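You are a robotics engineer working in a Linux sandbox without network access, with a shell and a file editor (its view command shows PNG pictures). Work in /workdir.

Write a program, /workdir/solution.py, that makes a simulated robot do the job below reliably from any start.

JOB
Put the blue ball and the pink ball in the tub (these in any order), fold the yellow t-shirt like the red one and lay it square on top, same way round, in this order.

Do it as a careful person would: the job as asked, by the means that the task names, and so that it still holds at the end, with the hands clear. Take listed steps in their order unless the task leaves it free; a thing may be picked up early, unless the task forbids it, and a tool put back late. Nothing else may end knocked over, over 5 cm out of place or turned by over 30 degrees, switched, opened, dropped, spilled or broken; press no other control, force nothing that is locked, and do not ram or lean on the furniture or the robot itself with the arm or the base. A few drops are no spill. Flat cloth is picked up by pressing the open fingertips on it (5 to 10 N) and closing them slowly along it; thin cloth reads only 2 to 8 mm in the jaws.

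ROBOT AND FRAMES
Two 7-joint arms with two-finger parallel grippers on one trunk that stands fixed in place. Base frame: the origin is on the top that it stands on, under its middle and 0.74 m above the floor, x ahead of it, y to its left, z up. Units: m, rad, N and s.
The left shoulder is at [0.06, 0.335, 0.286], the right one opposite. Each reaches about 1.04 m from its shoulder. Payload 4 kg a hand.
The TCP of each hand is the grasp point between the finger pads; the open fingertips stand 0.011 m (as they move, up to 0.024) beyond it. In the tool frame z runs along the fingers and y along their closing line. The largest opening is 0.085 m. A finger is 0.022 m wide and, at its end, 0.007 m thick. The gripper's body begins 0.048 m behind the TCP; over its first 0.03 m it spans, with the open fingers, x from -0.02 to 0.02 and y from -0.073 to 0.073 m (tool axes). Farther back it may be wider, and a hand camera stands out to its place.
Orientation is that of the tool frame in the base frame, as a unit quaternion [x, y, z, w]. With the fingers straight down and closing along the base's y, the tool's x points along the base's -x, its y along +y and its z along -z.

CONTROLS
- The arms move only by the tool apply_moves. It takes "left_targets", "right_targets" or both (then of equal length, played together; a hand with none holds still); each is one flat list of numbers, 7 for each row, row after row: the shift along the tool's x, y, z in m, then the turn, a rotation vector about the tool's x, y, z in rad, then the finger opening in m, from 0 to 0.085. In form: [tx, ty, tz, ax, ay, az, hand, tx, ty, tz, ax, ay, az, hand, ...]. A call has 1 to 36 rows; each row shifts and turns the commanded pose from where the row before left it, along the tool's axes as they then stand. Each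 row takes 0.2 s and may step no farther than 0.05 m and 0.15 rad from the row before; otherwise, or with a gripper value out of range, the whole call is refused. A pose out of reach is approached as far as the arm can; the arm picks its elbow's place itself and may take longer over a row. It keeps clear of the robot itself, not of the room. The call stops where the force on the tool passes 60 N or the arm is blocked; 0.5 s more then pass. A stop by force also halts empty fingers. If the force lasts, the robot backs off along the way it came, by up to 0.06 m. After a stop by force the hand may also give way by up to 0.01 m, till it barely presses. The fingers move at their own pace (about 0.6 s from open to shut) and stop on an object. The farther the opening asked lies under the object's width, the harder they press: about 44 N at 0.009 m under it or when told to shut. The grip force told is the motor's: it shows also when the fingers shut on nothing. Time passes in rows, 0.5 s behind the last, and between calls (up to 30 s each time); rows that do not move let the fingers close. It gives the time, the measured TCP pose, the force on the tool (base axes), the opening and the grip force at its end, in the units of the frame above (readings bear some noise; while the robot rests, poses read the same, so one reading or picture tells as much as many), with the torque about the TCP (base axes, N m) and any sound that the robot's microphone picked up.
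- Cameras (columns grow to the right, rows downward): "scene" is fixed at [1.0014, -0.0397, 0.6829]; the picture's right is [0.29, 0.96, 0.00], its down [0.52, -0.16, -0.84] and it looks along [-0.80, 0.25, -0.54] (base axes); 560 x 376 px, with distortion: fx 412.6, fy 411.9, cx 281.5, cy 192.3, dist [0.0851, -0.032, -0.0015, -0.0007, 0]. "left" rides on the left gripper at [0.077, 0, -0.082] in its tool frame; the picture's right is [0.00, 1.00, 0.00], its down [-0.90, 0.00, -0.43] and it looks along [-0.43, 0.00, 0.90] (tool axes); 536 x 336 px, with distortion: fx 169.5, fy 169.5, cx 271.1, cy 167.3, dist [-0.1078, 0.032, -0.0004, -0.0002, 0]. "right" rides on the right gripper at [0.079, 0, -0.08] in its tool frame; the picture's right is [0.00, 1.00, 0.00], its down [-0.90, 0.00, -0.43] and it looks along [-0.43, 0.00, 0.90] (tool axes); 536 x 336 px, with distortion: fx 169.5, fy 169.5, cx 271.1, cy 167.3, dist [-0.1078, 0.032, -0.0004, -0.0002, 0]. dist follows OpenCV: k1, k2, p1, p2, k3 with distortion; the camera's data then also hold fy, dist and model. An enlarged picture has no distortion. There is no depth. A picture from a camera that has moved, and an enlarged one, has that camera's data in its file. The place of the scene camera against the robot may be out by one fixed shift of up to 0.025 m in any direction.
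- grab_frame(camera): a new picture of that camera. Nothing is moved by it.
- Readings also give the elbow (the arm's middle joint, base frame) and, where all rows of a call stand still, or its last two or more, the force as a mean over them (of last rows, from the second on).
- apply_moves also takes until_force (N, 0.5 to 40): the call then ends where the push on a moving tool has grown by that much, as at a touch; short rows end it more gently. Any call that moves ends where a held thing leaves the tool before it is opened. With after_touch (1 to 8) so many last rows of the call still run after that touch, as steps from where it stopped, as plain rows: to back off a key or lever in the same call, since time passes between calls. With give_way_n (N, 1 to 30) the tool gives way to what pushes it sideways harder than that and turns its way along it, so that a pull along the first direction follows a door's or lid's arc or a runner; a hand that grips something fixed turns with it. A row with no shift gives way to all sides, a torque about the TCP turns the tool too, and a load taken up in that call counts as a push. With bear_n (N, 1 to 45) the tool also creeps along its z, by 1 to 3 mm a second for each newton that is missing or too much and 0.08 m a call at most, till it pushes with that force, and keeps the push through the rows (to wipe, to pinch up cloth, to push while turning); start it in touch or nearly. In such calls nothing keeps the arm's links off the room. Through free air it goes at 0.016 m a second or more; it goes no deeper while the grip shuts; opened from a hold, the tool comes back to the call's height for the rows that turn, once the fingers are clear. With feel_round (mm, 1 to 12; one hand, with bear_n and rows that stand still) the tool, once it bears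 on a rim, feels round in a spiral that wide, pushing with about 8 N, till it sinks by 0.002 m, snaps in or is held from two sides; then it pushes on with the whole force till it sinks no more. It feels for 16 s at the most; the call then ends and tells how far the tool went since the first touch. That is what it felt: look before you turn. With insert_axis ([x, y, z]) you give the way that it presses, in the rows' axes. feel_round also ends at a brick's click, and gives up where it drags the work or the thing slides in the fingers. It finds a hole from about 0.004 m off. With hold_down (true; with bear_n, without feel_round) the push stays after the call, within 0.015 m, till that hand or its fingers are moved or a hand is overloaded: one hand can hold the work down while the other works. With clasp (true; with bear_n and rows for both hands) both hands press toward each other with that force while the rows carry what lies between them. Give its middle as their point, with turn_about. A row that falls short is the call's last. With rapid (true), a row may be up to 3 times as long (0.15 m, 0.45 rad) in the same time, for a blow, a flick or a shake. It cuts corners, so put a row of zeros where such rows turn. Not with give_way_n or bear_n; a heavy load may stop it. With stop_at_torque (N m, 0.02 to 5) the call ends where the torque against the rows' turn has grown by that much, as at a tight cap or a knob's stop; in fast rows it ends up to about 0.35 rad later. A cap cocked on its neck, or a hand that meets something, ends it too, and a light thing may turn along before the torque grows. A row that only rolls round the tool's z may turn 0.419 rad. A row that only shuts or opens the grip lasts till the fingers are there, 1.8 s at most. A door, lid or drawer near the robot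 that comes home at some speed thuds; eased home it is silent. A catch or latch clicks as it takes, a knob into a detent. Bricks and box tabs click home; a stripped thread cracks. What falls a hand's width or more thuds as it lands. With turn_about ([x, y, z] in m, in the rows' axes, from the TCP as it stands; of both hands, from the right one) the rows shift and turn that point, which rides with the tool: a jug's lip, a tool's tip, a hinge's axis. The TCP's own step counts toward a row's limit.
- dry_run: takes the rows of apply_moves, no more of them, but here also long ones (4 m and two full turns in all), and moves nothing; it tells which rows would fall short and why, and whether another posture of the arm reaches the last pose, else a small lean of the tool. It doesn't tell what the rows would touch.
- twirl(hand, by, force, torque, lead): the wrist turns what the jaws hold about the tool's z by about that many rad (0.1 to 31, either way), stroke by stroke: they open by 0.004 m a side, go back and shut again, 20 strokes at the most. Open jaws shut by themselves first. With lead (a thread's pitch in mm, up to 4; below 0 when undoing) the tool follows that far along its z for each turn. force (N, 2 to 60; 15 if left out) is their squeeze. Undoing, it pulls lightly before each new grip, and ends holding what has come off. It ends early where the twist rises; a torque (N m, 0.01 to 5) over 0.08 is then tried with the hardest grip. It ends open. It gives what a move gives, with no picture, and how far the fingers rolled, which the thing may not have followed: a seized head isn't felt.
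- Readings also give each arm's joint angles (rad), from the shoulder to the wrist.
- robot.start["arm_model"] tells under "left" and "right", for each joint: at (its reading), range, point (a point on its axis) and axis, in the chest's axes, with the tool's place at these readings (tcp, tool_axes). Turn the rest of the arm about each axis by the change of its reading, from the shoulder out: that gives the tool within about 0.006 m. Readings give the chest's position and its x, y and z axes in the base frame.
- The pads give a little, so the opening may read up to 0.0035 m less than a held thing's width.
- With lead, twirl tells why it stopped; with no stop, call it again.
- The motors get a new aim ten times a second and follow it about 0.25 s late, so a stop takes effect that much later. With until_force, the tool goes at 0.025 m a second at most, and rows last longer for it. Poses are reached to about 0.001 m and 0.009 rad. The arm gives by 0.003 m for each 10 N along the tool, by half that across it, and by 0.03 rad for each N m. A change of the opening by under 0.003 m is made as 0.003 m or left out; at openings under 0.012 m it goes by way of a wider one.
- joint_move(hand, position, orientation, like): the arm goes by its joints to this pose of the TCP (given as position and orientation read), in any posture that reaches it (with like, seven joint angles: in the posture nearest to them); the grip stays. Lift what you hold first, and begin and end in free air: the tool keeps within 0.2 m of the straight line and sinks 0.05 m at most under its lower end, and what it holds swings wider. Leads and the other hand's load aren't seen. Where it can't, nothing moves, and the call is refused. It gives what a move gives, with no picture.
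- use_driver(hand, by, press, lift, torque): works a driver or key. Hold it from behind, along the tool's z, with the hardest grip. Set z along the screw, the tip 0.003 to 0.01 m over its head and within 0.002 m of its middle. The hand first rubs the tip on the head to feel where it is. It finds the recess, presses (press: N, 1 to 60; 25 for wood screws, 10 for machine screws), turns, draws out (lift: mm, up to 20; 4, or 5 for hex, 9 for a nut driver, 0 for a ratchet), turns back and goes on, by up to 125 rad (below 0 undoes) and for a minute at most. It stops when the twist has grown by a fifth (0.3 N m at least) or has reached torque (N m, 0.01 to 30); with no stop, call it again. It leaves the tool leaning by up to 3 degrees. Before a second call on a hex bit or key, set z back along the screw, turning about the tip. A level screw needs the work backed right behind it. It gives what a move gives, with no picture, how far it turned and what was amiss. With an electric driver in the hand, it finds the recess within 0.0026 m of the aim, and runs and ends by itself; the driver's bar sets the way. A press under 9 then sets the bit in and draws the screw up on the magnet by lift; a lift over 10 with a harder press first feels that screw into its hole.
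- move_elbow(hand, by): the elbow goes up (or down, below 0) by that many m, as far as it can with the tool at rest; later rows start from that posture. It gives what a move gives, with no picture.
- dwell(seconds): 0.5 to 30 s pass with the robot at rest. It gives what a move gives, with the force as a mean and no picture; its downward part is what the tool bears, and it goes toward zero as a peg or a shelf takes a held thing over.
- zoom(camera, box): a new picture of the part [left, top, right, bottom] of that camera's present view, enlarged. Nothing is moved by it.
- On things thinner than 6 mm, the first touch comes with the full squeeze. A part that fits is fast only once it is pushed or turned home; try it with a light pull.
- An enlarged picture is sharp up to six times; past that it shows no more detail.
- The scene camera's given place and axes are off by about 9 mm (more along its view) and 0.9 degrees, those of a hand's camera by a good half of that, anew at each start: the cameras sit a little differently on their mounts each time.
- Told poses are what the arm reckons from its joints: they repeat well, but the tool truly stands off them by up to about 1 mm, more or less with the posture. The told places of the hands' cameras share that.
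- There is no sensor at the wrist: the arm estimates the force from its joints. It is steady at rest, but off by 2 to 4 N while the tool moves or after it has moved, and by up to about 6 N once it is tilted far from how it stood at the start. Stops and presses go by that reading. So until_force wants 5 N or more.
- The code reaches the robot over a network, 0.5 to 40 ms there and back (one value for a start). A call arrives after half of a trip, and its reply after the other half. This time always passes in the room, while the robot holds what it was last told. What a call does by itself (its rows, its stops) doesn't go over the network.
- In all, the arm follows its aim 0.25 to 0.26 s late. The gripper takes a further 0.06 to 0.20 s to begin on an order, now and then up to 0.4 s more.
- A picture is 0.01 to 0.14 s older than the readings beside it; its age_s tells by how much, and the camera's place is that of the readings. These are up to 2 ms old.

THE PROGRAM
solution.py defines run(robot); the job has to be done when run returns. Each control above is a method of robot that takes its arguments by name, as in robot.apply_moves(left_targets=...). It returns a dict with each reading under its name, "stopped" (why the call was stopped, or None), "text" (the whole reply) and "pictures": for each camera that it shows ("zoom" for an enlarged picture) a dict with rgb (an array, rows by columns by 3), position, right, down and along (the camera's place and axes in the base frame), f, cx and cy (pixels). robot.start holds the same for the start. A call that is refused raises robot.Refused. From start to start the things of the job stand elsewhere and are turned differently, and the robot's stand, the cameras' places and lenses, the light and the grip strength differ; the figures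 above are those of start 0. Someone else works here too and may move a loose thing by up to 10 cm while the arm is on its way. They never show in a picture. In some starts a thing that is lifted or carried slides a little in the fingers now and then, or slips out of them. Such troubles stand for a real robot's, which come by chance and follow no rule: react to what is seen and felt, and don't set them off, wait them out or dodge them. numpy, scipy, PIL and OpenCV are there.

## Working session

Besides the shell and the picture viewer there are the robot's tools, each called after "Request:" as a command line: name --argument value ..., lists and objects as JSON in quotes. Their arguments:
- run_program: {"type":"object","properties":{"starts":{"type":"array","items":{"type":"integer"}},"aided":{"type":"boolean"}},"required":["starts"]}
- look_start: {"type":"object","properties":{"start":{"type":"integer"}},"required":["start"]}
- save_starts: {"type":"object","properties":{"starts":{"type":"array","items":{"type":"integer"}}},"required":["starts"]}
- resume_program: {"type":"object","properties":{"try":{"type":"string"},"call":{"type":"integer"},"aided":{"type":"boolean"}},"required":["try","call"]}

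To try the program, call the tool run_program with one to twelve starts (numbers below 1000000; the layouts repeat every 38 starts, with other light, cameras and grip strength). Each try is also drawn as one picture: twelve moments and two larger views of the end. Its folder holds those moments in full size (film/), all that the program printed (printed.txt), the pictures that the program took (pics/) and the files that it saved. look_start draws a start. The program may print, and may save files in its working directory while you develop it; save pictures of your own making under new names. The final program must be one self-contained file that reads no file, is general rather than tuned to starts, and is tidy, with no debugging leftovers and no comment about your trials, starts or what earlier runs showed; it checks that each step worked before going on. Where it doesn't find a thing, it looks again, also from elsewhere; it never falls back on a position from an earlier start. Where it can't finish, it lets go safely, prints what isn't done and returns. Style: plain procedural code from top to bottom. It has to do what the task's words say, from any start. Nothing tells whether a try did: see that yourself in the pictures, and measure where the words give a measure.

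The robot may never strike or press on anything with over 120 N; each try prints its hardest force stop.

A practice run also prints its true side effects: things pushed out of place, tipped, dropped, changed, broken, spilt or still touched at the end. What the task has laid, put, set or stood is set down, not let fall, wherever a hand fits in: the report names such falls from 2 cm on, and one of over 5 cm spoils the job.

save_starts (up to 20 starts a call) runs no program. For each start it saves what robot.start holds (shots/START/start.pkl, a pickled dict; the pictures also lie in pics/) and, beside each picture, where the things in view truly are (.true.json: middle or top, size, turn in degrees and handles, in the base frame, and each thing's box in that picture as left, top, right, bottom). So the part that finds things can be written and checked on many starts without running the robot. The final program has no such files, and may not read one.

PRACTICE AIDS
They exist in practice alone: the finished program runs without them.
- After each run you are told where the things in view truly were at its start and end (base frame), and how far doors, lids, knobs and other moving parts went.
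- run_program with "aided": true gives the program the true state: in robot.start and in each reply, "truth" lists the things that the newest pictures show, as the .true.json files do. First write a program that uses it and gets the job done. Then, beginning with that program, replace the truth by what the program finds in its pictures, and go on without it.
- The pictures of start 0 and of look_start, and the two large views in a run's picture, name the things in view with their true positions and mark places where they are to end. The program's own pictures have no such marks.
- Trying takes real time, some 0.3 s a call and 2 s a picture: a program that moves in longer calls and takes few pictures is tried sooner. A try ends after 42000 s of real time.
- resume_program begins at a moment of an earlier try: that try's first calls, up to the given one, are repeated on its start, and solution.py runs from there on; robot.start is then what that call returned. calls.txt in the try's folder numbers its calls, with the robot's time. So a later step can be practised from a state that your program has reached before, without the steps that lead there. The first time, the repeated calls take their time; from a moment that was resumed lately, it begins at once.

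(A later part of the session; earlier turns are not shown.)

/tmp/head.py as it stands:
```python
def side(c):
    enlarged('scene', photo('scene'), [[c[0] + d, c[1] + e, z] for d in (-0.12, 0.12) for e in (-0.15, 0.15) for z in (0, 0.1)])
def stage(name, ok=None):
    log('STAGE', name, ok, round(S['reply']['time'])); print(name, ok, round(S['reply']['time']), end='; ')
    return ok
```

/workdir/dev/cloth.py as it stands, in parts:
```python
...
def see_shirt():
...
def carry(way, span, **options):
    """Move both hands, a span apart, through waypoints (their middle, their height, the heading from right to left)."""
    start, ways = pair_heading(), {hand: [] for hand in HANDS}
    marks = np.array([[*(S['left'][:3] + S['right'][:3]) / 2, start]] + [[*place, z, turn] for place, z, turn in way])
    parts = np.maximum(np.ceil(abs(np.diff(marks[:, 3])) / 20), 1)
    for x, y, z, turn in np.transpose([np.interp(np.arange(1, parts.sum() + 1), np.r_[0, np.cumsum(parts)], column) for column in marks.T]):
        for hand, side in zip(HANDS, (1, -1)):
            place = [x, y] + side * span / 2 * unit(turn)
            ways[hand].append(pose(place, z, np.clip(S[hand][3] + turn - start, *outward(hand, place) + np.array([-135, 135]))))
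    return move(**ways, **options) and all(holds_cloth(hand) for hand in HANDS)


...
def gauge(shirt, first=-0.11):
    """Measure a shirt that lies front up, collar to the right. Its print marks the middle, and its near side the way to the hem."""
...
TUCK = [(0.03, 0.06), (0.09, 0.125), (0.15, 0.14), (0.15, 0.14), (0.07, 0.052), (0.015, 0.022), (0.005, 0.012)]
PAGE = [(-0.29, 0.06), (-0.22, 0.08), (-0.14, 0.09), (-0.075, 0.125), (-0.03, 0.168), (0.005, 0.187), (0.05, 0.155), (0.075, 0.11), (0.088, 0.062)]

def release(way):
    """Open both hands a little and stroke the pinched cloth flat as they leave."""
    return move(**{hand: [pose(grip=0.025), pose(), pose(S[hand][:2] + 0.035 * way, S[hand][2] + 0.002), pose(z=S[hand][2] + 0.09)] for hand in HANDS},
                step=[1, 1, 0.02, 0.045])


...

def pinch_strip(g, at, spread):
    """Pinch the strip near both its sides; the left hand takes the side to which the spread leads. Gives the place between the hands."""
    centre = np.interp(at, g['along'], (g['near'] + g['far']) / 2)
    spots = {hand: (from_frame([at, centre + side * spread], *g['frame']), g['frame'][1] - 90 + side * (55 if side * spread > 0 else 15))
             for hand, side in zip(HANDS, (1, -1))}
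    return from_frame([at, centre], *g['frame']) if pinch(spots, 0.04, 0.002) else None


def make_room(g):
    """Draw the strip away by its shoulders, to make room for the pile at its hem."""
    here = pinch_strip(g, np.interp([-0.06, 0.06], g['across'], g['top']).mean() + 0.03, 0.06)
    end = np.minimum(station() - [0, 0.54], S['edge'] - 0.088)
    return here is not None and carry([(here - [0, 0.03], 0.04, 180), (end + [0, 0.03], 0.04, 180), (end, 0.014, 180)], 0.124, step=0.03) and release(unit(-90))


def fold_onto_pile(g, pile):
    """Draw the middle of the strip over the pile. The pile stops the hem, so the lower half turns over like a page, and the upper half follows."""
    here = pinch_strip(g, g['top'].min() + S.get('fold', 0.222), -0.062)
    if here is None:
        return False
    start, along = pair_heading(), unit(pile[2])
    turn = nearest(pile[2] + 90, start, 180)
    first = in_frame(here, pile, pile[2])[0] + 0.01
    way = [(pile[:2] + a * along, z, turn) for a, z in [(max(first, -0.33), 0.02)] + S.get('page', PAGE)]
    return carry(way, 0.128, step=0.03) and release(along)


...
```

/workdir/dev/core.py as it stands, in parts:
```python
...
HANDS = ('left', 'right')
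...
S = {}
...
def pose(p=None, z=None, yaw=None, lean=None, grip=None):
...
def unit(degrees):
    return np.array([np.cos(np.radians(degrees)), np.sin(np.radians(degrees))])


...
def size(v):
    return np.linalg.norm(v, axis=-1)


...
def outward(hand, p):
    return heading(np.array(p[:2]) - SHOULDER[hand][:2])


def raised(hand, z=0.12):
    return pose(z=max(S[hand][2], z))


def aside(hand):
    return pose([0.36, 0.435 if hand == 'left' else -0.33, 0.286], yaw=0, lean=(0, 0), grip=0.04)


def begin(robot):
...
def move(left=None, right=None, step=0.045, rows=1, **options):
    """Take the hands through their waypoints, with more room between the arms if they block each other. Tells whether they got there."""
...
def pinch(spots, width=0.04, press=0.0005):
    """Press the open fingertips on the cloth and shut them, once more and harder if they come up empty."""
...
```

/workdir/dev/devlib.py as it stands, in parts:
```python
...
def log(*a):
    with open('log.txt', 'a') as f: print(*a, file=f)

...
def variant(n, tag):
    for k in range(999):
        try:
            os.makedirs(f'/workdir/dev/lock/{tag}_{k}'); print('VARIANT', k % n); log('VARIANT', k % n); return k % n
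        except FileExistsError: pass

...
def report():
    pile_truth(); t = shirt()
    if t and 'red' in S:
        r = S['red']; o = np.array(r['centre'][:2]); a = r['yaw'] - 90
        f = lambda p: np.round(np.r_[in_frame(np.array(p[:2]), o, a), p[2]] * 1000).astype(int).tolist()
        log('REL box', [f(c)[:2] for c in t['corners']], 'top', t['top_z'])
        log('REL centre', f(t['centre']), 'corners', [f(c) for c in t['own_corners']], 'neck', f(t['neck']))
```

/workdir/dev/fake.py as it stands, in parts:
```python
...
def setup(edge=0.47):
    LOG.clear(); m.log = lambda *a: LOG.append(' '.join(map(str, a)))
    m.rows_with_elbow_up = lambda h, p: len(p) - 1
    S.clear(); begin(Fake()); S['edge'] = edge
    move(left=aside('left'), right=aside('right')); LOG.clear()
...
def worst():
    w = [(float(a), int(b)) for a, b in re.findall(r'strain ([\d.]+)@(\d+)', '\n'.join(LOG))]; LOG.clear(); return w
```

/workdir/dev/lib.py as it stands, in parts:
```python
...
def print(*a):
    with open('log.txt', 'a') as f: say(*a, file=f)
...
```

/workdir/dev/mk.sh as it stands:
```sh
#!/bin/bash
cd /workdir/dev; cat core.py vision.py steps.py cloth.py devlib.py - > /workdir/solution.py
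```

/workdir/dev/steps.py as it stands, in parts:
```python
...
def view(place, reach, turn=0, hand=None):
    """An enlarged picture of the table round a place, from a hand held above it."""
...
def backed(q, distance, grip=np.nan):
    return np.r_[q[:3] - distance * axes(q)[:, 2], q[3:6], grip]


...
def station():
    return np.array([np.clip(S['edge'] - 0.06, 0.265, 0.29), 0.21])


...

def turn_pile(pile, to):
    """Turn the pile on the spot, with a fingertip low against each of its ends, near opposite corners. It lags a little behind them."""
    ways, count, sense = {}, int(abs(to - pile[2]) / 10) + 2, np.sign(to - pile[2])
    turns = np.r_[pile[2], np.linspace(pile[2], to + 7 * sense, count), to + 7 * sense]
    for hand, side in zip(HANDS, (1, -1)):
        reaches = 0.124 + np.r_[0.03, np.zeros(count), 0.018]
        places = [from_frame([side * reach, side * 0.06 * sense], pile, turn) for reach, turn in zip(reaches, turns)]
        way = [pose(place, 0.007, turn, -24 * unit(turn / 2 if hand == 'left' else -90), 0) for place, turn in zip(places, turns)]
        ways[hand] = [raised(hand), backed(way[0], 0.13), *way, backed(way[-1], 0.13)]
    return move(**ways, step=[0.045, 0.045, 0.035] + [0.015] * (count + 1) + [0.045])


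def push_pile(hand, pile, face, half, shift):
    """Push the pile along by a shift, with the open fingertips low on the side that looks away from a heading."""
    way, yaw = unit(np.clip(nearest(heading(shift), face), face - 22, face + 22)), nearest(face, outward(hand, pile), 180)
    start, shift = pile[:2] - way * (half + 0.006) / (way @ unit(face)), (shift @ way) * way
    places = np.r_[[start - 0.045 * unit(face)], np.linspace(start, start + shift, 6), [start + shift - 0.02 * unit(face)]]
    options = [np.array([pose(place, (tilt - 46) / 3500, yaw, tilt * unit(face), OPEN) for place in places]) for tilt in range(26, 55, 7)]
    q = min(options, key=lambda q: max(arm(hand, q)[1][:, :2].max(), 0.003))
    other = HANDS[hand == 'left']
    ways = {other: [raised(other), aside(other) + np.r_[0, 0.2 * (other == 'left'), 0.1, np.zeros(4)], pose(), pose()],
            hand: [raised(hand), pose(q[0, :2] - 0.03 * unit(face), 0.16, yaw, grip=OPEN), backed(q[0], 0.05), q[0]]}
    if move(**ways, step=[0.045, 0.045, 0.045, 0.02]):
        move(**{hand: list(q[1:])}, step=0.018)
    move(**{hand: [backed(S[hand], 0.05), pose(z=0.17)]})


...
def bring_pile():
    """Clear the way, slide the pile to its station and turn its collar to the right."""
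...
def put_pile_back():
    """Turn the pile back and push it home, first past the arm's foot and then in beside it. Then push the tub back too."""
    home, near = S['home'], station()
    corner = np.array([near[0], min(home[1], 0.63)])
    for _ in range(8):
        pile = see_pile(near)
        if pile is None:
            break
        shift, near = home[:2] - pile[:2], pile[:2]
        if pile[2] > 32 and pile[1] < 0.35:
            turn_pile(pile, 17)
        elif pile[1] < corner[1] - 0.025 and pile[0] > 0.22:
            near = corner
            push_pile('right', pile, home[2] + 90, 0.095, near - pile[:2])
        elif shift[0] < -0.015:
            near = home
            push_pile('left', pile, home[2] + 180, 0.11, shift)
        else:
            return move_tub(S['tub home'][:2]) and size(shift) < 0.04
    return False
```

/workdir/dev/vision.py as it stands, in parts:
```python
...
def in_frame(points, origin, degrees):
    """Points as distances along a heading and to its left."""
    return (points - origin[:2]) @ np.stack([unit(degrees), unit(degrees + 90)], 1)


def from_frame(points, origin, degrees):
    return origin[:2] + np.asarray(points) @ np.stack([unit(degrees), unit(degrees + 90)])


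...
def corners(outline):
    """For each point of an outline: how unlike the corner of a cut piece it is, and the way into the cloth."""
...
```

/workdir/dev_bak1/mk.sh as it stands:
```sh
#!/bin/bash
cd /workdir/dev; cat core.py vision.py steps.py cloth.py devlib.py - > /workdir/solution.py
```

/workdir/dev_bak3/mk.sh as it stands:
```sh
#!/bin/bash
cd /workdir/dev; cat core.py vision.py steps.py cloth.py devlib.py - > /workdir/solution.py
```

```bash
cd /workdir; grep -vE "^     [LR] |^SHIRT" runs/043_start29/log.txt | cut -c1-150 | head -70; grep -c . runs/043_start29/calls.txt; tail -8 runs/043_start29/calls.txt
```

```text
[t=199.6 n=12 real -0s strain 0.002@34] 
[t=202.9 n=10 real 2s strain 0.000@0] 
   JOINT left [-0.66, -0.37, 0.0, 2.06, -0.03, 1.39, -0.03] [-0.639, -0.372, 0.012, 2.061, -0.026, 1.386, -0.037] None
   ELBOW left 0.1 0.35 -> [0.   0.19] 3.0 s [-0.  -0.4  0.4]
[t=207.1 n=3 real 4s strain 0.000@0] 
   JOINT left [-1.48, -0.37, 0.0, 1.93, -0.1, 1.54, 1.04] [-1.454, -0.37, 0.01, 1.927, -0.098, 1.536, 1.03] None
   ELBOW left 0.16 0.19 -> [0.01 0.04] 2.9 s [-0.6 -0.5  0.5]
[t=210.9 n=2 real 3s strain 0.000@0] 
PILE [0.169, 0.557, -16.699, 0.218, 0.182, 0.042]
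RED [0.165, 0.556, 0.031] 73.0
GREEN [0.156, 0.554, 0.01] 70.0
[t=214.3 n=9 real 4s strain 0.000@0] 
[t=216.5 n=4 real 3s strain 0.000@0] 
TUB [0.407, 0.543, 90.0, 0.136, 0.076]
[t=220.3 n=15 real 4s strain 0.000@0] 
[t=223.1 n=2 real 2s strain 0.000@0] 
[t=227.5 n=19 real 5s strain 0.000@8] 
[t=228.7 n=3 real 1s strain 0.000@0] 
[t=231.6 n=12 real 2s strain 0.000@0] 
[t=232.7 n=3 real 1s strain 0.000@0] 
TUB [0.41, 0.78, 90.0, 0.134, 0.074]
SLIDE [[0.169, 0.557, -16.699], [0.305, 0.557, -2.699]] 20 [0. 0.] 0.0
[t=236.1 n=12 real 3s strain 0.000@0] 
[t=236.8 n=1 real 1s strain 0.000@0] 
[t=239.9 n=13 real 5s strain 0.000@0] 
   SHORT
[t=241.0 n=3 real 2s strain 0.000@0] 
[t=243.5 n=9 real 2s strain 0.000@0] 
PILE [0.297, 0.557, -3.814, 0.215, 0.181, 0.042]
RED [0.292, 0.555, 0.031] 85.0
GREEN [0.281, 0.557, 0.01] 82.0
[t=246.1 n=9 real 2s strain 0.000@0] 
TUB [0.41, 0.781, 90.0, 0.136, 0.074]
SLIDE [[0.297, 0.557, -3.814], [0.29, 0.21, 90.0]] -100 [-0. -0.] 0.0
   JOINT left [-1.03, 0.41, 0.0, 1.08, -0.08, 1.55, 0.68] [-1.025, 0.412, 0.01, 1.079, -0.089, 1.548, 0.684] None
   ELBOW left 0.09 0.19 -> [0.   0.05] 3.1 s [-1.4  0.5 -0.8]
[t=255.2 n=27 real 7s strain 0.000@0] 
[t=261.1 n=27 real 10s strain 0.000@0] 
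   SHORT
[t=262.2 n=3 real 2s strain 0.000@0] 
[t=264.6 n=9 real 2s strain 0.000@0] 
PILE [0.296, 0.207, 90.0, 0.216, 0.178, 0.042]
RED [0.292, 0.208, 0.031] 178.0
GREEN [0.293, 0.197, 0.01] 175.0
STAGE bring True 265
[t=267.0 n=8 real 3s strain 0.000@0] 
GAUGE [ 0.287 -0.178] 90 print 0.0046 hem 243 243 242 240 238 240 0 | top 69 187 180 174 180 192 0 | near 76 78 77 79 76 74 | far 86 88 91 91 94 96 |
116
109 261.1 s apply_moves
110 262.2 s apply_moves
111 264.6 s apply_moves
112 264.6 s grab_frame
113 264.7 s zoom
114 267.0 s apply_moves
115 267.0 s grab_frame
116 267.0 s zoom
```

```bash
cd /workdir/dev; python3 - <<'E'
def sub(f,a,b):
    t=open(f).read(); assert t.count(a)==1,(f,a,t.count(a)); open(f,'w').write(t.replace(a,b))
sub('cloth.py',"""g['frame'][1] - 90 + side * (55 if side * spread > 0 else 15))""","""g['frame'][1] - 90 + S.get('py', {}).get(hand, side * (55 if side * spread > 0 else 15)))""")
sub('cloth.py',"""S.get('fold', 0.222), -0.062)""","""S.get('fold', 0.222), -S.get('half', 0.062))""")
sub('cloth.py',"""    return carry(way, 0.128, step=0.03) and release(along)""","""    return carry(way, 2 * S.get('half', 0.062) + S.get('taut', 0.004), step=0.03) and release(along)""")
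sub('cloth.py',"""np.clip(S[hand][3] + turn - start, *outward(hand, place) + np.array([-135, 135]))""","""np.clip(S[hand][3] + turn - start, *outward(hand, place) + np.array([-150, 150]))""")
E
cat /tmp/head.py - <<'E' | ./mk.sh
def run(robot):
    begin(robot); S['edge'] = 0.48; S['pile'] = np.array([0.296, 0.207, 90.0, 0.216, 0.178, 0.042])
    v = variant(3, 'p1')
    S['fold'] = 0.214; S['page'] = PAGE[:-2] + [(0.072, 0.11), (0.083, 0.062)]
    if v < 2: S['py'] = {'left': 0, 'right': 180}
    if v == 1: S['half'] = 0.07
    g = gauge(see_shirt())
    stage('page', fold_onto_pile(g, S['pile']))
    view(S['pile'], 0.24); report(); side(S['pile'])
E
```

```text
(no output)
```

Request:
resume_program --try "043_start29" --call 113 --aided true

```text
start 29: the program ran to its end; ended at 300 s after 12 calls; force stops 0; side effects: ld pile was pushed out of place; picture: runs/044_start29/film.png
truly, at the start (base frame, m): blue ball middle [0.292, 0.27, 0.024], turned -17.0 degrees; tub top [0.403, 0.54, 0.004], turned 92.0 degrees; pink ball middle [0.275, 0.363, 0.024], turned 39.0 degrees; yellow t-shirt middle [0.223, -0.101, 0.029], its own corners (two of the hem, then the upper outer ends) [[0.293, -0.071, 0.002], [0.262, -0.064, 0.001], [0.171, -0.134, 0.001], [0.306, -0.033, 0.002]], the middle of its top edge [0.291, -0.12, 0.036], 22% lying open; tub middle [0.403, 0.54, 0.015], turned 92.0 degrees; folded red t-shirt middle [0.165, 0.556, 0.031], turned 73.0 degrees; folded green t-shirt middle [0.156, 0.554, 0.01], turned 70.0 degrees
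truly, at the end (base frame, m): blue ball middle [0.404, 0.818, 0.028], turned 11.0 degrees; tub top [0.405, 0.779, 0.004], turned 90.0 degrees; pink ball middle [0.399, 0.769, 0.029], turned 121.0 degrees; yellow t-shirt middle [0.284, 0.221, 0.056], its own corners (two of the hem, then the upper outer ends) [[0.331, 0.119, 0.044], [0.276, 0.14, 0.06], [0.298, 0.204, 0.053], [0.254, 0.195, 0.056]], the middle of its top edge [0.267, 0.11, 0.043], 27% lying open; folded red t-shirt middle [0.292, 0.208, 0.031], turned 178.0 degrees; folded green t-shirt middle [0.293, 0.197, 0.01], turned 175.0 degrees
VARIANT 0
page True 290;
```

Request:
resume_program --try "043_start29" --call 113 --aided true

```text
start 29: the program ran to its end; ended at 296 s after 12 calls; force stops 0; side effects: ld pile was pushed out of place; picture: runs/045_start29/film.png
truly, at the start (base frame, m): blue ball middle [0.292, 0.27, 0.024], turned -17.0 degrees; tub top [0.403, 0.54, 0.004], turned 92.0 degrees; pink ball middle [0.275, 0.363, 0.024], turned 39.0 degrees; yellow t-shirt middle [0.223, -0.101, 0.029], its own corners (two of the hem, then the upper outer ends) [[0.293, -0.071, 0.002], [0.262, -0.064, 0.001], [0.171, -0.134, 0.001], [0.306, -0.033, 0.002]], the middle of its top edge [0.291, -0.12, 0.036], 22% lying open; tub middle [0.403, 0.54, 0.015], turned 92.0 degrees; folded red t-shirt middle [0.165, 0.556, 0.031], turned 73.0 degrees; folded green t-shirt middle [0.156, 0.554, 0.01], turned 70.0 degrees
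truly, at the end (base frame, m): blue ball middle [0.404, 0.818, 0.028], turned 11.0 degrees; tub top [0.405, 0.779, 0.004], turned 90.0 degrees; pink ball middle [0.399, 0.769, 0.029], turned 121.0 degrees; yellow t-shirt middle [0.283, 0.227, 0.056], its own corners (two of the hem, then the upper outer ends) [[0.319, 0.123, 0.051], [0.262, 0.14, 0.059], [0.296, 0.212, 0.052], [0.257, 0.199, 0.055]], the middle of its top edge [0.281, 0.118, 0.046], 27% lying open; folded red t-shirt middle [0.292, 0.208, 0.031], turned 178.0 degrees; folded green t-shirt middle [0.293, 0.197, 0.01], turned 175.0 degrees
VARIANT 1
page True 286;
```

Request:
resume_program --try "043_start29" --call 113 --aided true

```text
start 29: the program ran to its end; ended at 286 s after 11 calls; force stops 0; side effects: ld pile was pushed out of place; picture: runs/046_start29/film.png
truly, at the start (base frame, m): blue ball middle [0.292, 0.27, 0.024], turned -17.0 degrees; tub top [0.403, 0.54, 0.004], turned 92.0 degrees; pink ball middle [0.275, 0.363, 0.024], turned 39.0 degrees; yellow t-shirt middle [0.223, -0.101, 0.029], its own corners (two of the hem, then the upper outer ends) [[0.293, -0.071, 0.002], [0.262, -0.064, 0.001], [0.171, -0.134, 0.001], [0.306, -0.033, 0.002]], the middle of its top edge [0.291, -0.12, 0.036], 22% lying open; tub middle [0.403, 0.54, 0.015], turned 92.0 degrees; folded red t-shirt middle [0.165, 0.556, 0.031], turned 73.0 degrees; folded green t-shirt middle [0.156, 0.554, 0.01], turned 70.0 degrees
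truly, at the end (base frame, m): blue ball middle [0.404, 0.818, 0.028], turned 11.0 degrees; tub top [0.405, 0.779, 0.004], turned 90.0 degrees; pink ball middle [0.399, 0.769, 0.029], turned 121.0 degrees; yellow t-shirt middle [0.297, 0.214, 0.056], its own corners (two of the hem, then the upper outer ends) [[0.38, 0.118, 0.047], [0.289, 0.116, 0.044], [0.309, 0.188, 0.053], [0.265, 0.186, 0.055]], the middle of its top edge [0.266, 0.106, 0.043], 28% lying open; folded red t-shirt middle [0.292, 0.208, 0.031], turned 178.0 degrees; folded green t-shirt middle [0.293, 0.197, 0.01], turned 175.0 degrees
VARIANT 2
page True 280;
```

```bash
cd /workdir; python3 dev/pack.py 044,045,046 4; for r in 044 045 046; do awk '/GAUGE/{p=1} p{print} /STAGE page/{exit}' runs/${r}_*/log.txt | cut -c1-140 | head -8; done
```

```text
GAUGE [ 0.287 -0.178] 90 print 0.0045 hem 243 243 239 240 236 240 0 | top 107 185 181 174 180 192 0 | near 76 77 79 78 78 75 | far 86 87 89 
[t=280.8 n=34 real 63s strain 0.002@38] 
     L [0.354, -0.155, 0.004] yaw 15 lean [-24.0, -7.0] err [1.0, 1.0, 4.0] w=0.0029 F=[-1.8, 1.4, 7.7] q7=46 elb [-0.01, -0.01, 0.0] j [0.9
     R [0.23, -0.156, 0.003] yaw 135 lean [14.0, -14.0] err [0.0, 2.0, 4.0] w=0.004 F=[1.3, 3.0, 8.5] q7=13 elb [0.0, -0.0, 0.0] j [1.2, 0.6
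[t=286.7 n=24 real 55s strain 0.001@30] 
     L [0.36, 0.29, 0.062] yaw 15 lean [-7.0, -6.0] err [-2.0, 2.0, -1.0] w=0.0029 F=[-4.0, 0.5, 1.5] q7=-6 elb [0.0, -0.04, -0.0] j [0.3, 0
     R [0.232, 0.29, 0.062] yaw 135 lean [-3.0, 8.0] err [-1.0, 1.0, 3.0] w=0.0032 F=[1.1, 1.7, -1.7] q7=50 elb [0.08, -0.02, -0.01] j [1.0,
[t=289.8 n=6 real 21s strain 0.000@32] 
GAUGE [ 0.287 -0.177] 90 print 0.0045 hem 245 243 241 239 235 239 0 | top 99 185 179 175 183 193 0 | near 77 77 79 79 79 77 | far 85 87 89 9
[t=277.0 n=34 real 28s strain 0.002@38] 
     L [0.362, -0.156, 0.004] yaw 0 lean [-25.0, -0.0] err [1.0, 0.0, 2.0] w=0.0045 F=[-3.1, 2.1, 6.6] q7=41 elb [0.0, 0.0, 0.0] j [0.8, 1.1
     R [0.222, -0.156, 0.004] yaw 135 lean [18.0, -18.0] err [0.0, 1.0, 3.0] w=0.0035 F=[0.9, -0.4, 4.9] q7=6 elb [0.02, -0.0, 0.0] j [1.3, 
[t=284.0 n=24 real 75s strain 0.000@24] 
     L [0.368, 0.29, 0.062] yaw 0 lean [-5.0, -5.0] err [-2.0, 1.0, -1.0] w=0.0045 F=[-3.6, 0.1, 0.7] q7=-14 elb [0.0, -0.02, -0.0] j [0.1, 
     R [0.224, 0.29, 0.062] yaw 135 lean [-4.0, 9.0] err [-1.0, 0.0, 3.0] w=0.0032 F=[1.2, 0.1, -0.3] q7=50 elb [0.08, -0.02, -0.01] j [1.0,
[t=286.4 n=6 real 25s strain 0.000@32] 
GAUGE [ 0.287 -0.177] 90 print 0.0045 hem 245 243 241 239 235 239 0 | top 99 185 179 175 183 193 0 | near 77 77 79 79 79 77 | far 85 87 89 9
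[t=271.5 n=17 real 12s strain 0.000@38] 
     L [0.354, -0.156, 0.004] yaw 30 lean [-26.0, -15.0] err [0.0, -0.0, 4.0] w=0.0024 F=[-5.2, 1.7, 10.5] q7=53 elb [0.0, 0.0, 0.0] j [0.7,
     R [0.23, -0.156, 0.003] yaw -40 lean [-15.0, 13.0] err [1.0, 1.0, 4.0] w=0.0019 F=[2.2, 0.6, 9.0] q7=-12 elb [-0.0, 0.0, 0.0] j [0.4, 0
[t=277.4 n=24 real 57s strain 0.000@38] 
     L [0.36, 0.29, 0.062] yaw 30 lean [-11.0, -11.0] err [-2.0, 1.0, -1.0] w=0.0024 F=[-2.8, 1.2, -0.5] q7=7 elb [0.0, -0.03, -0.0] j [0.1,
     R [0.232, 0.29, 0.062] yaw -40 lean [1.0, 12.0] err [-0.0, 0.0, 3.0] w=0.0019 F=[1.1, 0.3, -2.5] q7=-94 elb [-0.06, 0.02, -0.0] j [1.5,
[t=280.0 n=6 real 23s strain 0.000@38] 
```

View /workdir/view/a.png

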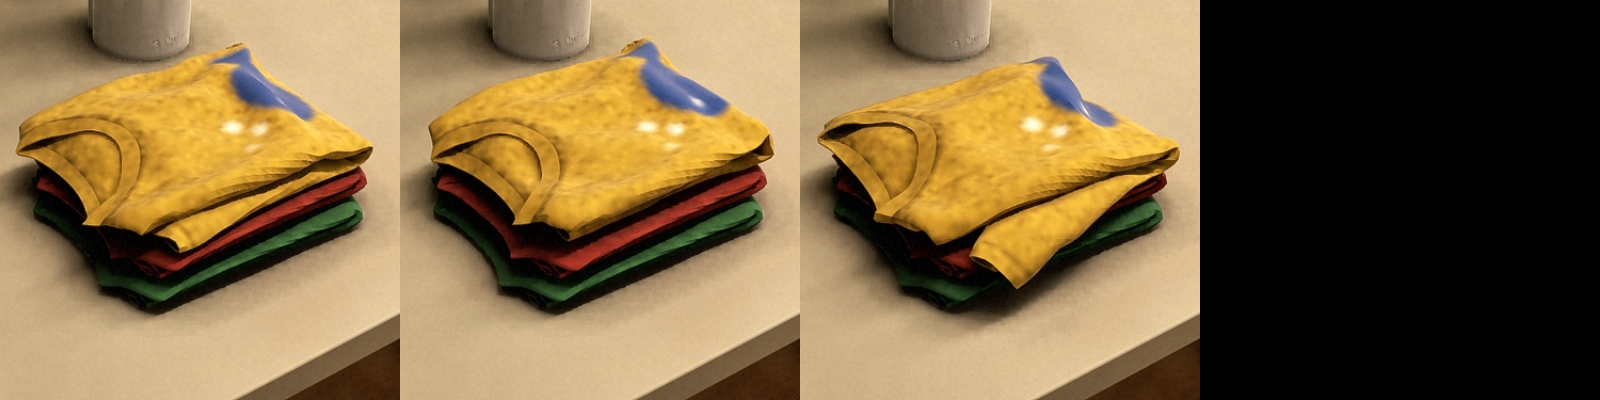

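```bash
cd /workdir; sed -i 's/(\[-\\d.\]+)\\nSHIRT/([-\\d.]+)\\n(?:GREEN.*\\n)?SHIRT/' dev/pack.py; grep -n "findall" dev/pack.py; python3 dev/pack.py 044,045,046 6
```

```text
17:        t=open(d+'/log.txt').read(); R=re.findall(r'RED (\[.*?\]) ([-\d.]+)\n(?:GREEN.*\n)?SHIRT.*\n(REL.*\nREL.*)',t)
044_start29 [0.292, 0.208, 0.031] 178.0 REL box [[106, -78], [107, 95], [-95, 101], [-97, -70]] top 0.08 REL centre [13, 8, 56] corners [[-88, -42, 44], [-69, 14, 60], [-4, -6, 53], [-14, 38, 56]] neck [-99, 22, 43]
  seen extents along [-0.116  0.118] across [-0.093  0.095]
045_start29 [0.292, 0.208, 0.031] 178.0 REL box [[-84, -78], [109, -78], [118, 85], [-94, 89]] top 0.08 REL centre [19, 10, 56] corners [[-84, -30, 51], [-69, 28, 59], [4, -4, 52], [-10, 35, 55]] neck [-90, 8, 46]
  seen extents along [-0.106  0.122] across [-0.09   0.096]
046_start29 [0.292, 0.208, 0.031] 178.0 REL box [[104, -86], [106, 67], [-91, 100], [-78, -107]] top 0.083 REL centre [6, -5, 56] corners [[-87, -91, 47], [-92, 0, 44], [-19, -18, 53], [-23, 26, 55]] neck [-103, 22, 43]
  seen extents along [-0.12   0.113] across [-0.114  0.094]
```

View /workdir/view/a.png

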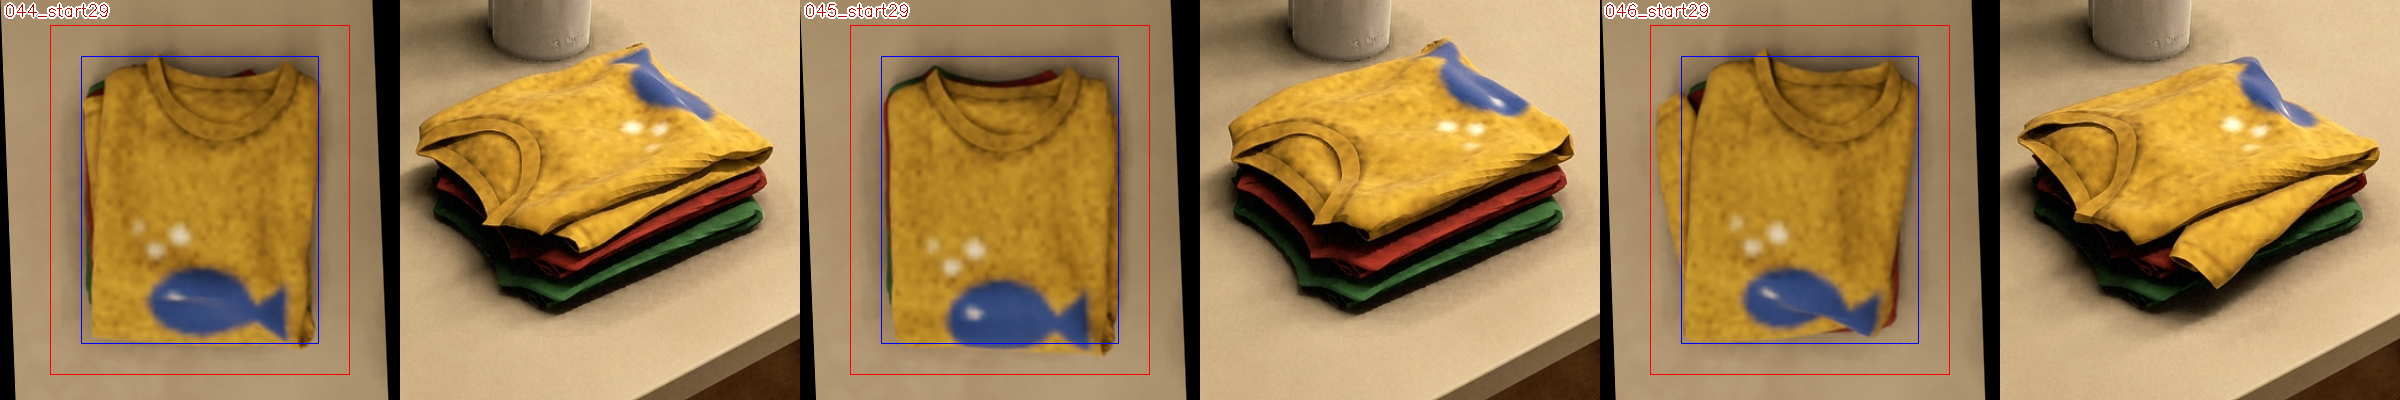

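```bash
cd /workdir/dev; python3 - <<'E'
import re
def sub(f,a,b):
    t=open(f).read(); assert t.count(a)==1,(f,a,t.count(a)); open(f,'w').write(t.replace(a,b))
def func(f,name,new):
    t=open(f).read(); m=re.search(r'^def %s\(.*?(?=^\n\n(?:def |# ---)|\Z)'%name,t,re.S|re.M); assert m,name
    open(f,'w').write(t[:m.start()]+new.strip('\n')+'\n'+t[m.end():])
open('/workdir/dev/ed.py','w').write('''import re
def sub(f,a,b):
    f='/workdir/dev/'+f; t=open(f).read(); assert t.count(a)==1,(f,a,t.count(a)); open(f,'w').write(t.replace(a,b))
def func(f,name,new):
    f='/workdir/dev/'+f; t=open(f).read(); m=re.search(r'^def %s\\(.*?(?=^\\n\\n(?:def |# ---)|\\Z)'%name,t,re.S|re.M); assert m,name
    open(f,'w').write(t[:m.start()]+(new.strip('\\n')+'\\n'+t[m.end():] if new else t[m.end()+2:]))
''')
func('steps.py','turn_pile','''
def turn_pile(pile, to):
    """Turn the pile clockwise, with a fingertip low against each of its ends, near opposite corners."""
    ways, count = {}, int((pile[2] - to) / 10) + 2
    turns = np.r_[pile[2], np.linspace(pile[2], to, count), to]
    middles = np.c_[pile[0] + 0 * turns, np.interp(turns, [pile[2] - 40, pile[2]], [0.14, pile[1]])]
    for hand, side in zip(HANDS, (1, -1)):
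        reaches = 0.124 + np.r_[0.03, np.zeros(count), 0.018]
        way = [pose(from_frame([side * reach, -side * 0.06], place, turn), 0.007, turn, -26 * unit(turn / 2) if side > 0 else (20, 0), 0)
               for reach, place, turn in zip(reaches, middles, turns)]
        ways[hand] = [raised(hand), backed(way[0], 0.13), *way, backed(way[-1], 0.13)]
    move(**ways, step=[0.045, 0.045, 0.035] + [0.015] * (count + 1) + [0.045])
''')
sub('steps.py',"turn_pile(pile, 17)","turn_pile(pile, 10)")
sub('steps.py',"home[2] + 90, 0.095, near","home[2] + 90, 0.088, near")
sub('steps.py',"home[2] + 180, 0.11, shift","home[2] + 180, 0.096, shift")
sub('steps.py',"elif shift[0] < -0.015:","elif shift[0] < -0.024:")
sub('steps.py',"[start - 0.045 * unit(face)]","[start - 0.055 * unit(face)]")
func('cloth.py','pinch_strip','''
def pinch_strip(g, at, near_hand, inset, yaws):
    """Pinch the strip near both its sides. Gives the place between the hands and their span."""
    far, near = (np.interp(at, g['along'], g[side]) for side in ('far', 'near'))
    places = {hand: from_frame([at, near - inset if hand == near_hand else far + inset], *g['frame']) for hand in HANDS}
    if not pinch({hand: (places[hand], g['frame'][1] - 90 + yaw) for hand, yaw in zip(HANDS, yaws)}, 0.04, 0.002):
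        return None, None
    return (places['left'] + places['right']) / 2, size(places['left'] - places['right']) + 0.004
''')
func('cloth.py','make_room','''
def make_room(g):
    """Draw the strip away by its shoulders, to make room for the pile at its hem."""
    here, span = pinch_strip(g, np.interp([-0.06, 0.06], g['across'], g['top']).mean() + 0.03, 'left', 0.023, (55, -15))
    end = np.minimum(station() - [0, 0.54], S['edge'] - 0.088)
    return here is not None and carry([(here - [0, 0.03], 0.04, 180), (end + [0, 0.03], 0.04, 180), (end, 0.014, 180)], span, step=0.03) and release(unit(-90))
''')
func('cloth.py','fold_onto_pile','''
def fold_onto_pile(g, pile):
    """Draw the middle of the strip over the pile. The pile stops the hem, so the lower half turns over like a page, and the upper half follows."""
    here, span = pinch_strip(g, g['top'].min() + S.get('fold', 0.215), 'right', S.get('inset', 0.013), (0, 180))
    if here is None:
        return False
    along, first = unit(pile[2]), max(in_frame(here, pile, pile[2])[0] + 0.01, -0.33)
    return carry([(pile[:2] + a * along, z, pile[2] + 90) for a, z in [(first, 0.02)] + S.get('page', PAGE)], span, step=0.03) and release(along)
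''')
sub('cloth.py',"(0.075, 0.11), (0.088, 0.062)]","(0.07, 0.11), (0.08, 0.062)]")
E
cat /tmp/head.py - > /tmp/b2.py <<'E'
def run(robot):
    begin(robot)
    k = 5 if robot.start['time'] < 199 else 24
    S['edge'] = {5: 0.374, 24: 0.416}[k]; S['tub'] = np.array({5: [0.24, 0.762], 24: [0.331, 0.767]}[k])
    stage('bring', bring_pile())
    g = gauge(see_shirt())
    stage('page', fold_onto_pile(g, S['pile']))
    view(S['pile'], 0.24); report()
    stage('back', put_pile_back())
    view(S['pile'], 0.24); report(); side(S['pile'])
E
./mk.sh < /tmp/b2.py; cd ..; python3 - <<'E'
import sys; sys.path.insert(0,'/workdir/dev')
from fake import *
def G(x,y,h):
    return {'frame':(np.array([x,y]),h),'across':np.linspace(-.09,.09,13),'top':np.full(13,-.185),'hem':np.full(13,.235),'along':np.linspace(-.11,.2,12),'near':np.full(12,.085),'far':np.full(12,-.085)}
for edge in (0.47,0.37,0.32):
    setup(edge); st=station()
    make_room(G(0.26,0,90)); a=max(worst()); move(left=aside('left'), right=aside('right')); worst()
    fold_onto_pile(G(min(st[0],edge-0.088),-0.17,90),np.r_[st,90]); b=max(worst()); y=[np.round(S[h][3:6]).tolist() for h in HANDS]
    move(left=aside('left'), right=aside('right')); worst()
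    turn_pile(np.r_[st,90],10); print(edge,a,b,y,worst())
E
```

```text
0.47 (0.001, 33) (0.006, 18) [[134.0, -10.0, -36.0], [214.0, 5.0, 8.0]] [(0.0, 0), (0.0, 0)]
0.37 (0.001, 33) (0.006, 18) [[134.0, -12.0, -35.0], [214.0, 3.0, 9.0]] [(0.0, 0), (0.0, 0)]
0.32 (0.001, 33) (0.008, 18) [[131.0, -13.0, -40.0], [216.0, 4.0, 7.0]] [(0.0, 0), (0.0, 0)]
```

```bash
cd /workdir/dev; python3 -c "
from ed import *
sub('cloth.py','z, pile[2] + 90) for','z, pile[2] - 90) for')"; ./mk.sh < /tmp/b2.py
```

```text
(no output)
```

Request:
resume_program --try "042_start5" --call 77 --aided true

```text
start 5: the program ran to its end; ended at 342 s after 74 calls; force stops 0; side effects: none; picture: runs/047_start5/film.png
truly, at the start (base frame, m): blue ball middle [0.294, 0.568, 0.024], turned 117.0 degrees; tub top [0.24, 0.755, 0.004], turned 72.0 degrees; pink ball middle [0.313, 0.384, 0.024], turned 33.0 degrees; yellow t-shirt middle [0.151, -0.091, 0.029], its own corners (two of the hem, then the upper outer ends) [[0.22, -0.059, 0.002], [0.189, -0.053, 0.001], [0.1, -0.125, 0.001], [0.232, -0.02, 0.002]], the middle of its top edge [0.219, -0.108, 0.036], 23% lying open; folded red t-shirt middle [0.106, 0.551, 0.031], turned 99.0 degrees; folded green t-shirt middle [0.094, 0.54, 0.01], turned 96.0 degrees
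truly, at the end (base frame, m): blue ball middle [0.249, 0.767, 0.029], turned -164.0 degrees; tub top [0.24, 0.756, 0.004], turned 73.0 degrees; pink ball middle [0.224, 0.721, 0.028], turned -130.0 degrees; yellow t-shirt middle [0.11, 0.558, 0.055], its own corners (two of the hem, then the upper outer ends) [[0.045, 0.527, 0.052], [0.042, 0.578, 0.053], [0.103, 0.594, 0.051], [0.065, 0.567, 0.05]], the middle of its top edge [-0.018, 0.572, 0.041], 30% lying open; folded red t-shirt middle [0.101, 0.549, 0.031], turned 95.0 degrees; folded green t-shirt middle [0.091, 0.544, 0.01], turned 91.0 degrees
bring True 242; page True 262; back True 337;
```

Request:
resume_program --try "042_start24" --call 76 --aided true

```text
start 24: the program ran to its end; ended at 412 s after 102 calls; force stops 0; side effects: none; picture: runs/048_start24/film.png
truly, at the start (base frame, m): blue ball middle [0.311, 0.491, 0.024], turned 176.0 degrees; tub top [0.336, 0.77, 0.004], turned 93.0 degrees; pink ball middle [0.324, 0.64, 0.024], turned -91.0 degrees; yellow t-shirt middle [0.21, 0.036, 0.029], its own corners (two of the hem, then the upper outer ends) [[0.283, 0.018, 0.002], [0.263, 0.042, 0.001], [0.148, 0.041, 0.001], [0.317, 0.041, 0.002]], the middle of its top edge [0.252, -0.02, 0.036], 23% lying open; folded red t-shirt middle [0.105, 0.691, 0.031], turned 87.0 degrees; folded green t-shirt middle [0.095, 0.691, 0.01], turned 84.0 degrees; tub middle [0.336, 0.77, 0.015], turned 93.0 degrees
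truly, at the end (base frame, m): blue ball middle [0.34, 0.792, 0.028], turned -99.0 degrees; tub top [0.341, 0.764, 0.004], turned 93.0 degrees; pink ball middle [0.333, 0.741, 0.029], turned -94.0 degrees; yellow t-shirt middle [0.109, 0.674, 0.054], its own corners (two of the hem, then the upper outer ends) [[0.024, 0.593, 0.047], [0.013, 0.706, 0.046], [0.057, 0.701, 0.049], [0.067, 0.689, 0.055]], the middle of its top edge [0.003, 0.623, 0.043], 30% lying open; folded red t-shirt middle [0.093, 0.667, 0.031], turned 102.0 degrees; folded green t-shirt middle [0.082, 0.654, 0.01], turned 98.0 degrees
bring True 274; page True 297; back True 410;
```

```bash
cd /workdir; cat > dev/sm.sh <<'E'
#!/bin/bash
# short summary of runs
for d in $(for p in "$@"; do ls -d /workdir/runs/${p}*; done); do echo "== $(basename $d)"; grep -E "^(STAGE|PILE|RED|GREEN|HEM|PACK|VARIANT)|stopped|REFUSED|^\[t.*\] \S" $d/log.txt | sed -E 's/, 0\.0(42|6|31|1)\]/]/; s/STAGE //' | cut -c1-130 | tr '\n' ';' | sed 's/, /,/g'; echo; done
E
chmod +x dev/sm.sh; dev/sm.sh 047 048; python3 dev/pack.py 047,048 6
```

```text
== 047_start5
PILE [0.108,0.556,10.008,0.209,0.175];RED [0.106,0.551] 99.0;GREEN [0.094,0.54] 96.0;PILE [0.299,0.558,4.764,0.21,0.176];RED [0.298,0.553] 94.0;GREEN [0.286,0.547] 91.0;PILE [0.3,0.216,90.0,0.206,0.174];RED [0.297,0.211] 179.0;GREEN [0.299,0.201] 176.0;bring True 242;page True 262;RED [0.297,0.211] 179.0;GREEN [0.299,0.201] 176.0;PILE [0.292,0.211,86.186,0.233,0.184];RED [0.297,0.211] 179.0;GREEN [0.299,0.201] 176.0;PILE [0.293,0.173,11.31,0.231,0.18];RED [0.297,0.161] 105.0;GREEN [0.287,0.149] 102.0;PILE [0.297,0.568,0.0,0.232,0.182];RED [0.303,0.559] 94.0;GREEN [0.289,0.553] 92.0;PILE [0.097,0.558,0.0,0.232,0.182];RED [0.101,0.549] 95.0;GREEN [0.091,0.544] 91.0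;back True 337;RED [0.101,0.549] 95.0;GREEN [0.091,0.544] 91.0;
== 048_start24
PILE [0.099,0.688,-1.79,0.21,0.176];RED [0.105,0.691] 87.0;GREEN [0.095,0.691] 84.0;[t=250.4 n=3 real 2s strain 0.000@0] stopped in row 3 (left hand): the held thing left the tool; the commanded pose is now the mea;    ['stopped in row 3 (left hand): the held thing left the tool; the commanded pose is now the measured one'];PILE [0.298,0.687,4.764,0.212,0.176];RED [0.303,0.691] 93.0;GREEN [0.291,0.685] 91.0;PILE [0.279,0.216,90.0,0.21,0.172];RED [0.287,0.22] 178.0;GREEN [0.288,0.209] 175.0;bring True 274;page True 297;RED [0.287,0.22] 178.0;GREEN [0.288,0.209] 175.0;PILE [0.28,0.222,90.0,0.218,0.202];RED [0.287,0.22] 178.0;GREEN [0.288,0.209] 175.0;PILE [0.292,0.166,19.29,0.223,0.206];RED [0.284,0.164] 106.0;GREEN [0.274,0.151] 103.0;PILE [0.287,0.625,9.462,0.219,0.203];RED [0.289,0.626] 95.0;GREEN [0.277,0.619] 92.0;PILE [0.09,0.667,15.945,0.219,0.204];RED [0.093,0.667] 102.0;GREEN [0.082,0.654] 98.0;back True 410;RED [0.093,0.667] 102.0;GREEN [0.082,0.654] 98.0;
047_start5 [0.297, 0.211, 0.031] 179.0 REL box [[100, -90], [115, 91], [-110, 99], [-117, -73]] top 0.077 REL centre [11, 9, 55] corners [[-57, -19, 53], [-56, 34, 53], [6, 45, 50], [-35, 21, 50]] neck [-116, 33, 42]
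047_start5 [0.101, 0.549, 0.031] 95.0 REL box [[98, -92], [115, 90], [-110, 98], [-119, -73]] top 0.076 REL centre [10, 8, 55] corners [[-58, -17, 52], [-56, 34, 53], [6, 45, 51], [-34, 21, 50]] neck [-117, 33, 41]
  seen extents along [-0.124  0.117] across [-0.084  0.104]
048_start24 [0.287, 0.22, 0.031] 178.0 REL box [[-80, -109], [112, -80], [109, 104], [-100, 73]] top 0.078 REL centre [18, 3, 54] corners [[-82, -58, 47], [-69, 55, 46], [-27, 41, 49], [-20, 26, 55]] neck [-95, -24, 43]
048_start24 [0.093, 0.667, 0.031] 102.0 REL box [[113, -80], [108, 105], [-100, 71], [-80, -109]] top 0.078 REL centre [17, 4, 54] corners [[-83, -58, 47], [-70, 55, 46], [-28, 41, 49], [-21, 27, 55]] neck [-97, -24, 43]
  seen extents along [-0.117  0.112] across [-0.106  0.101]
```

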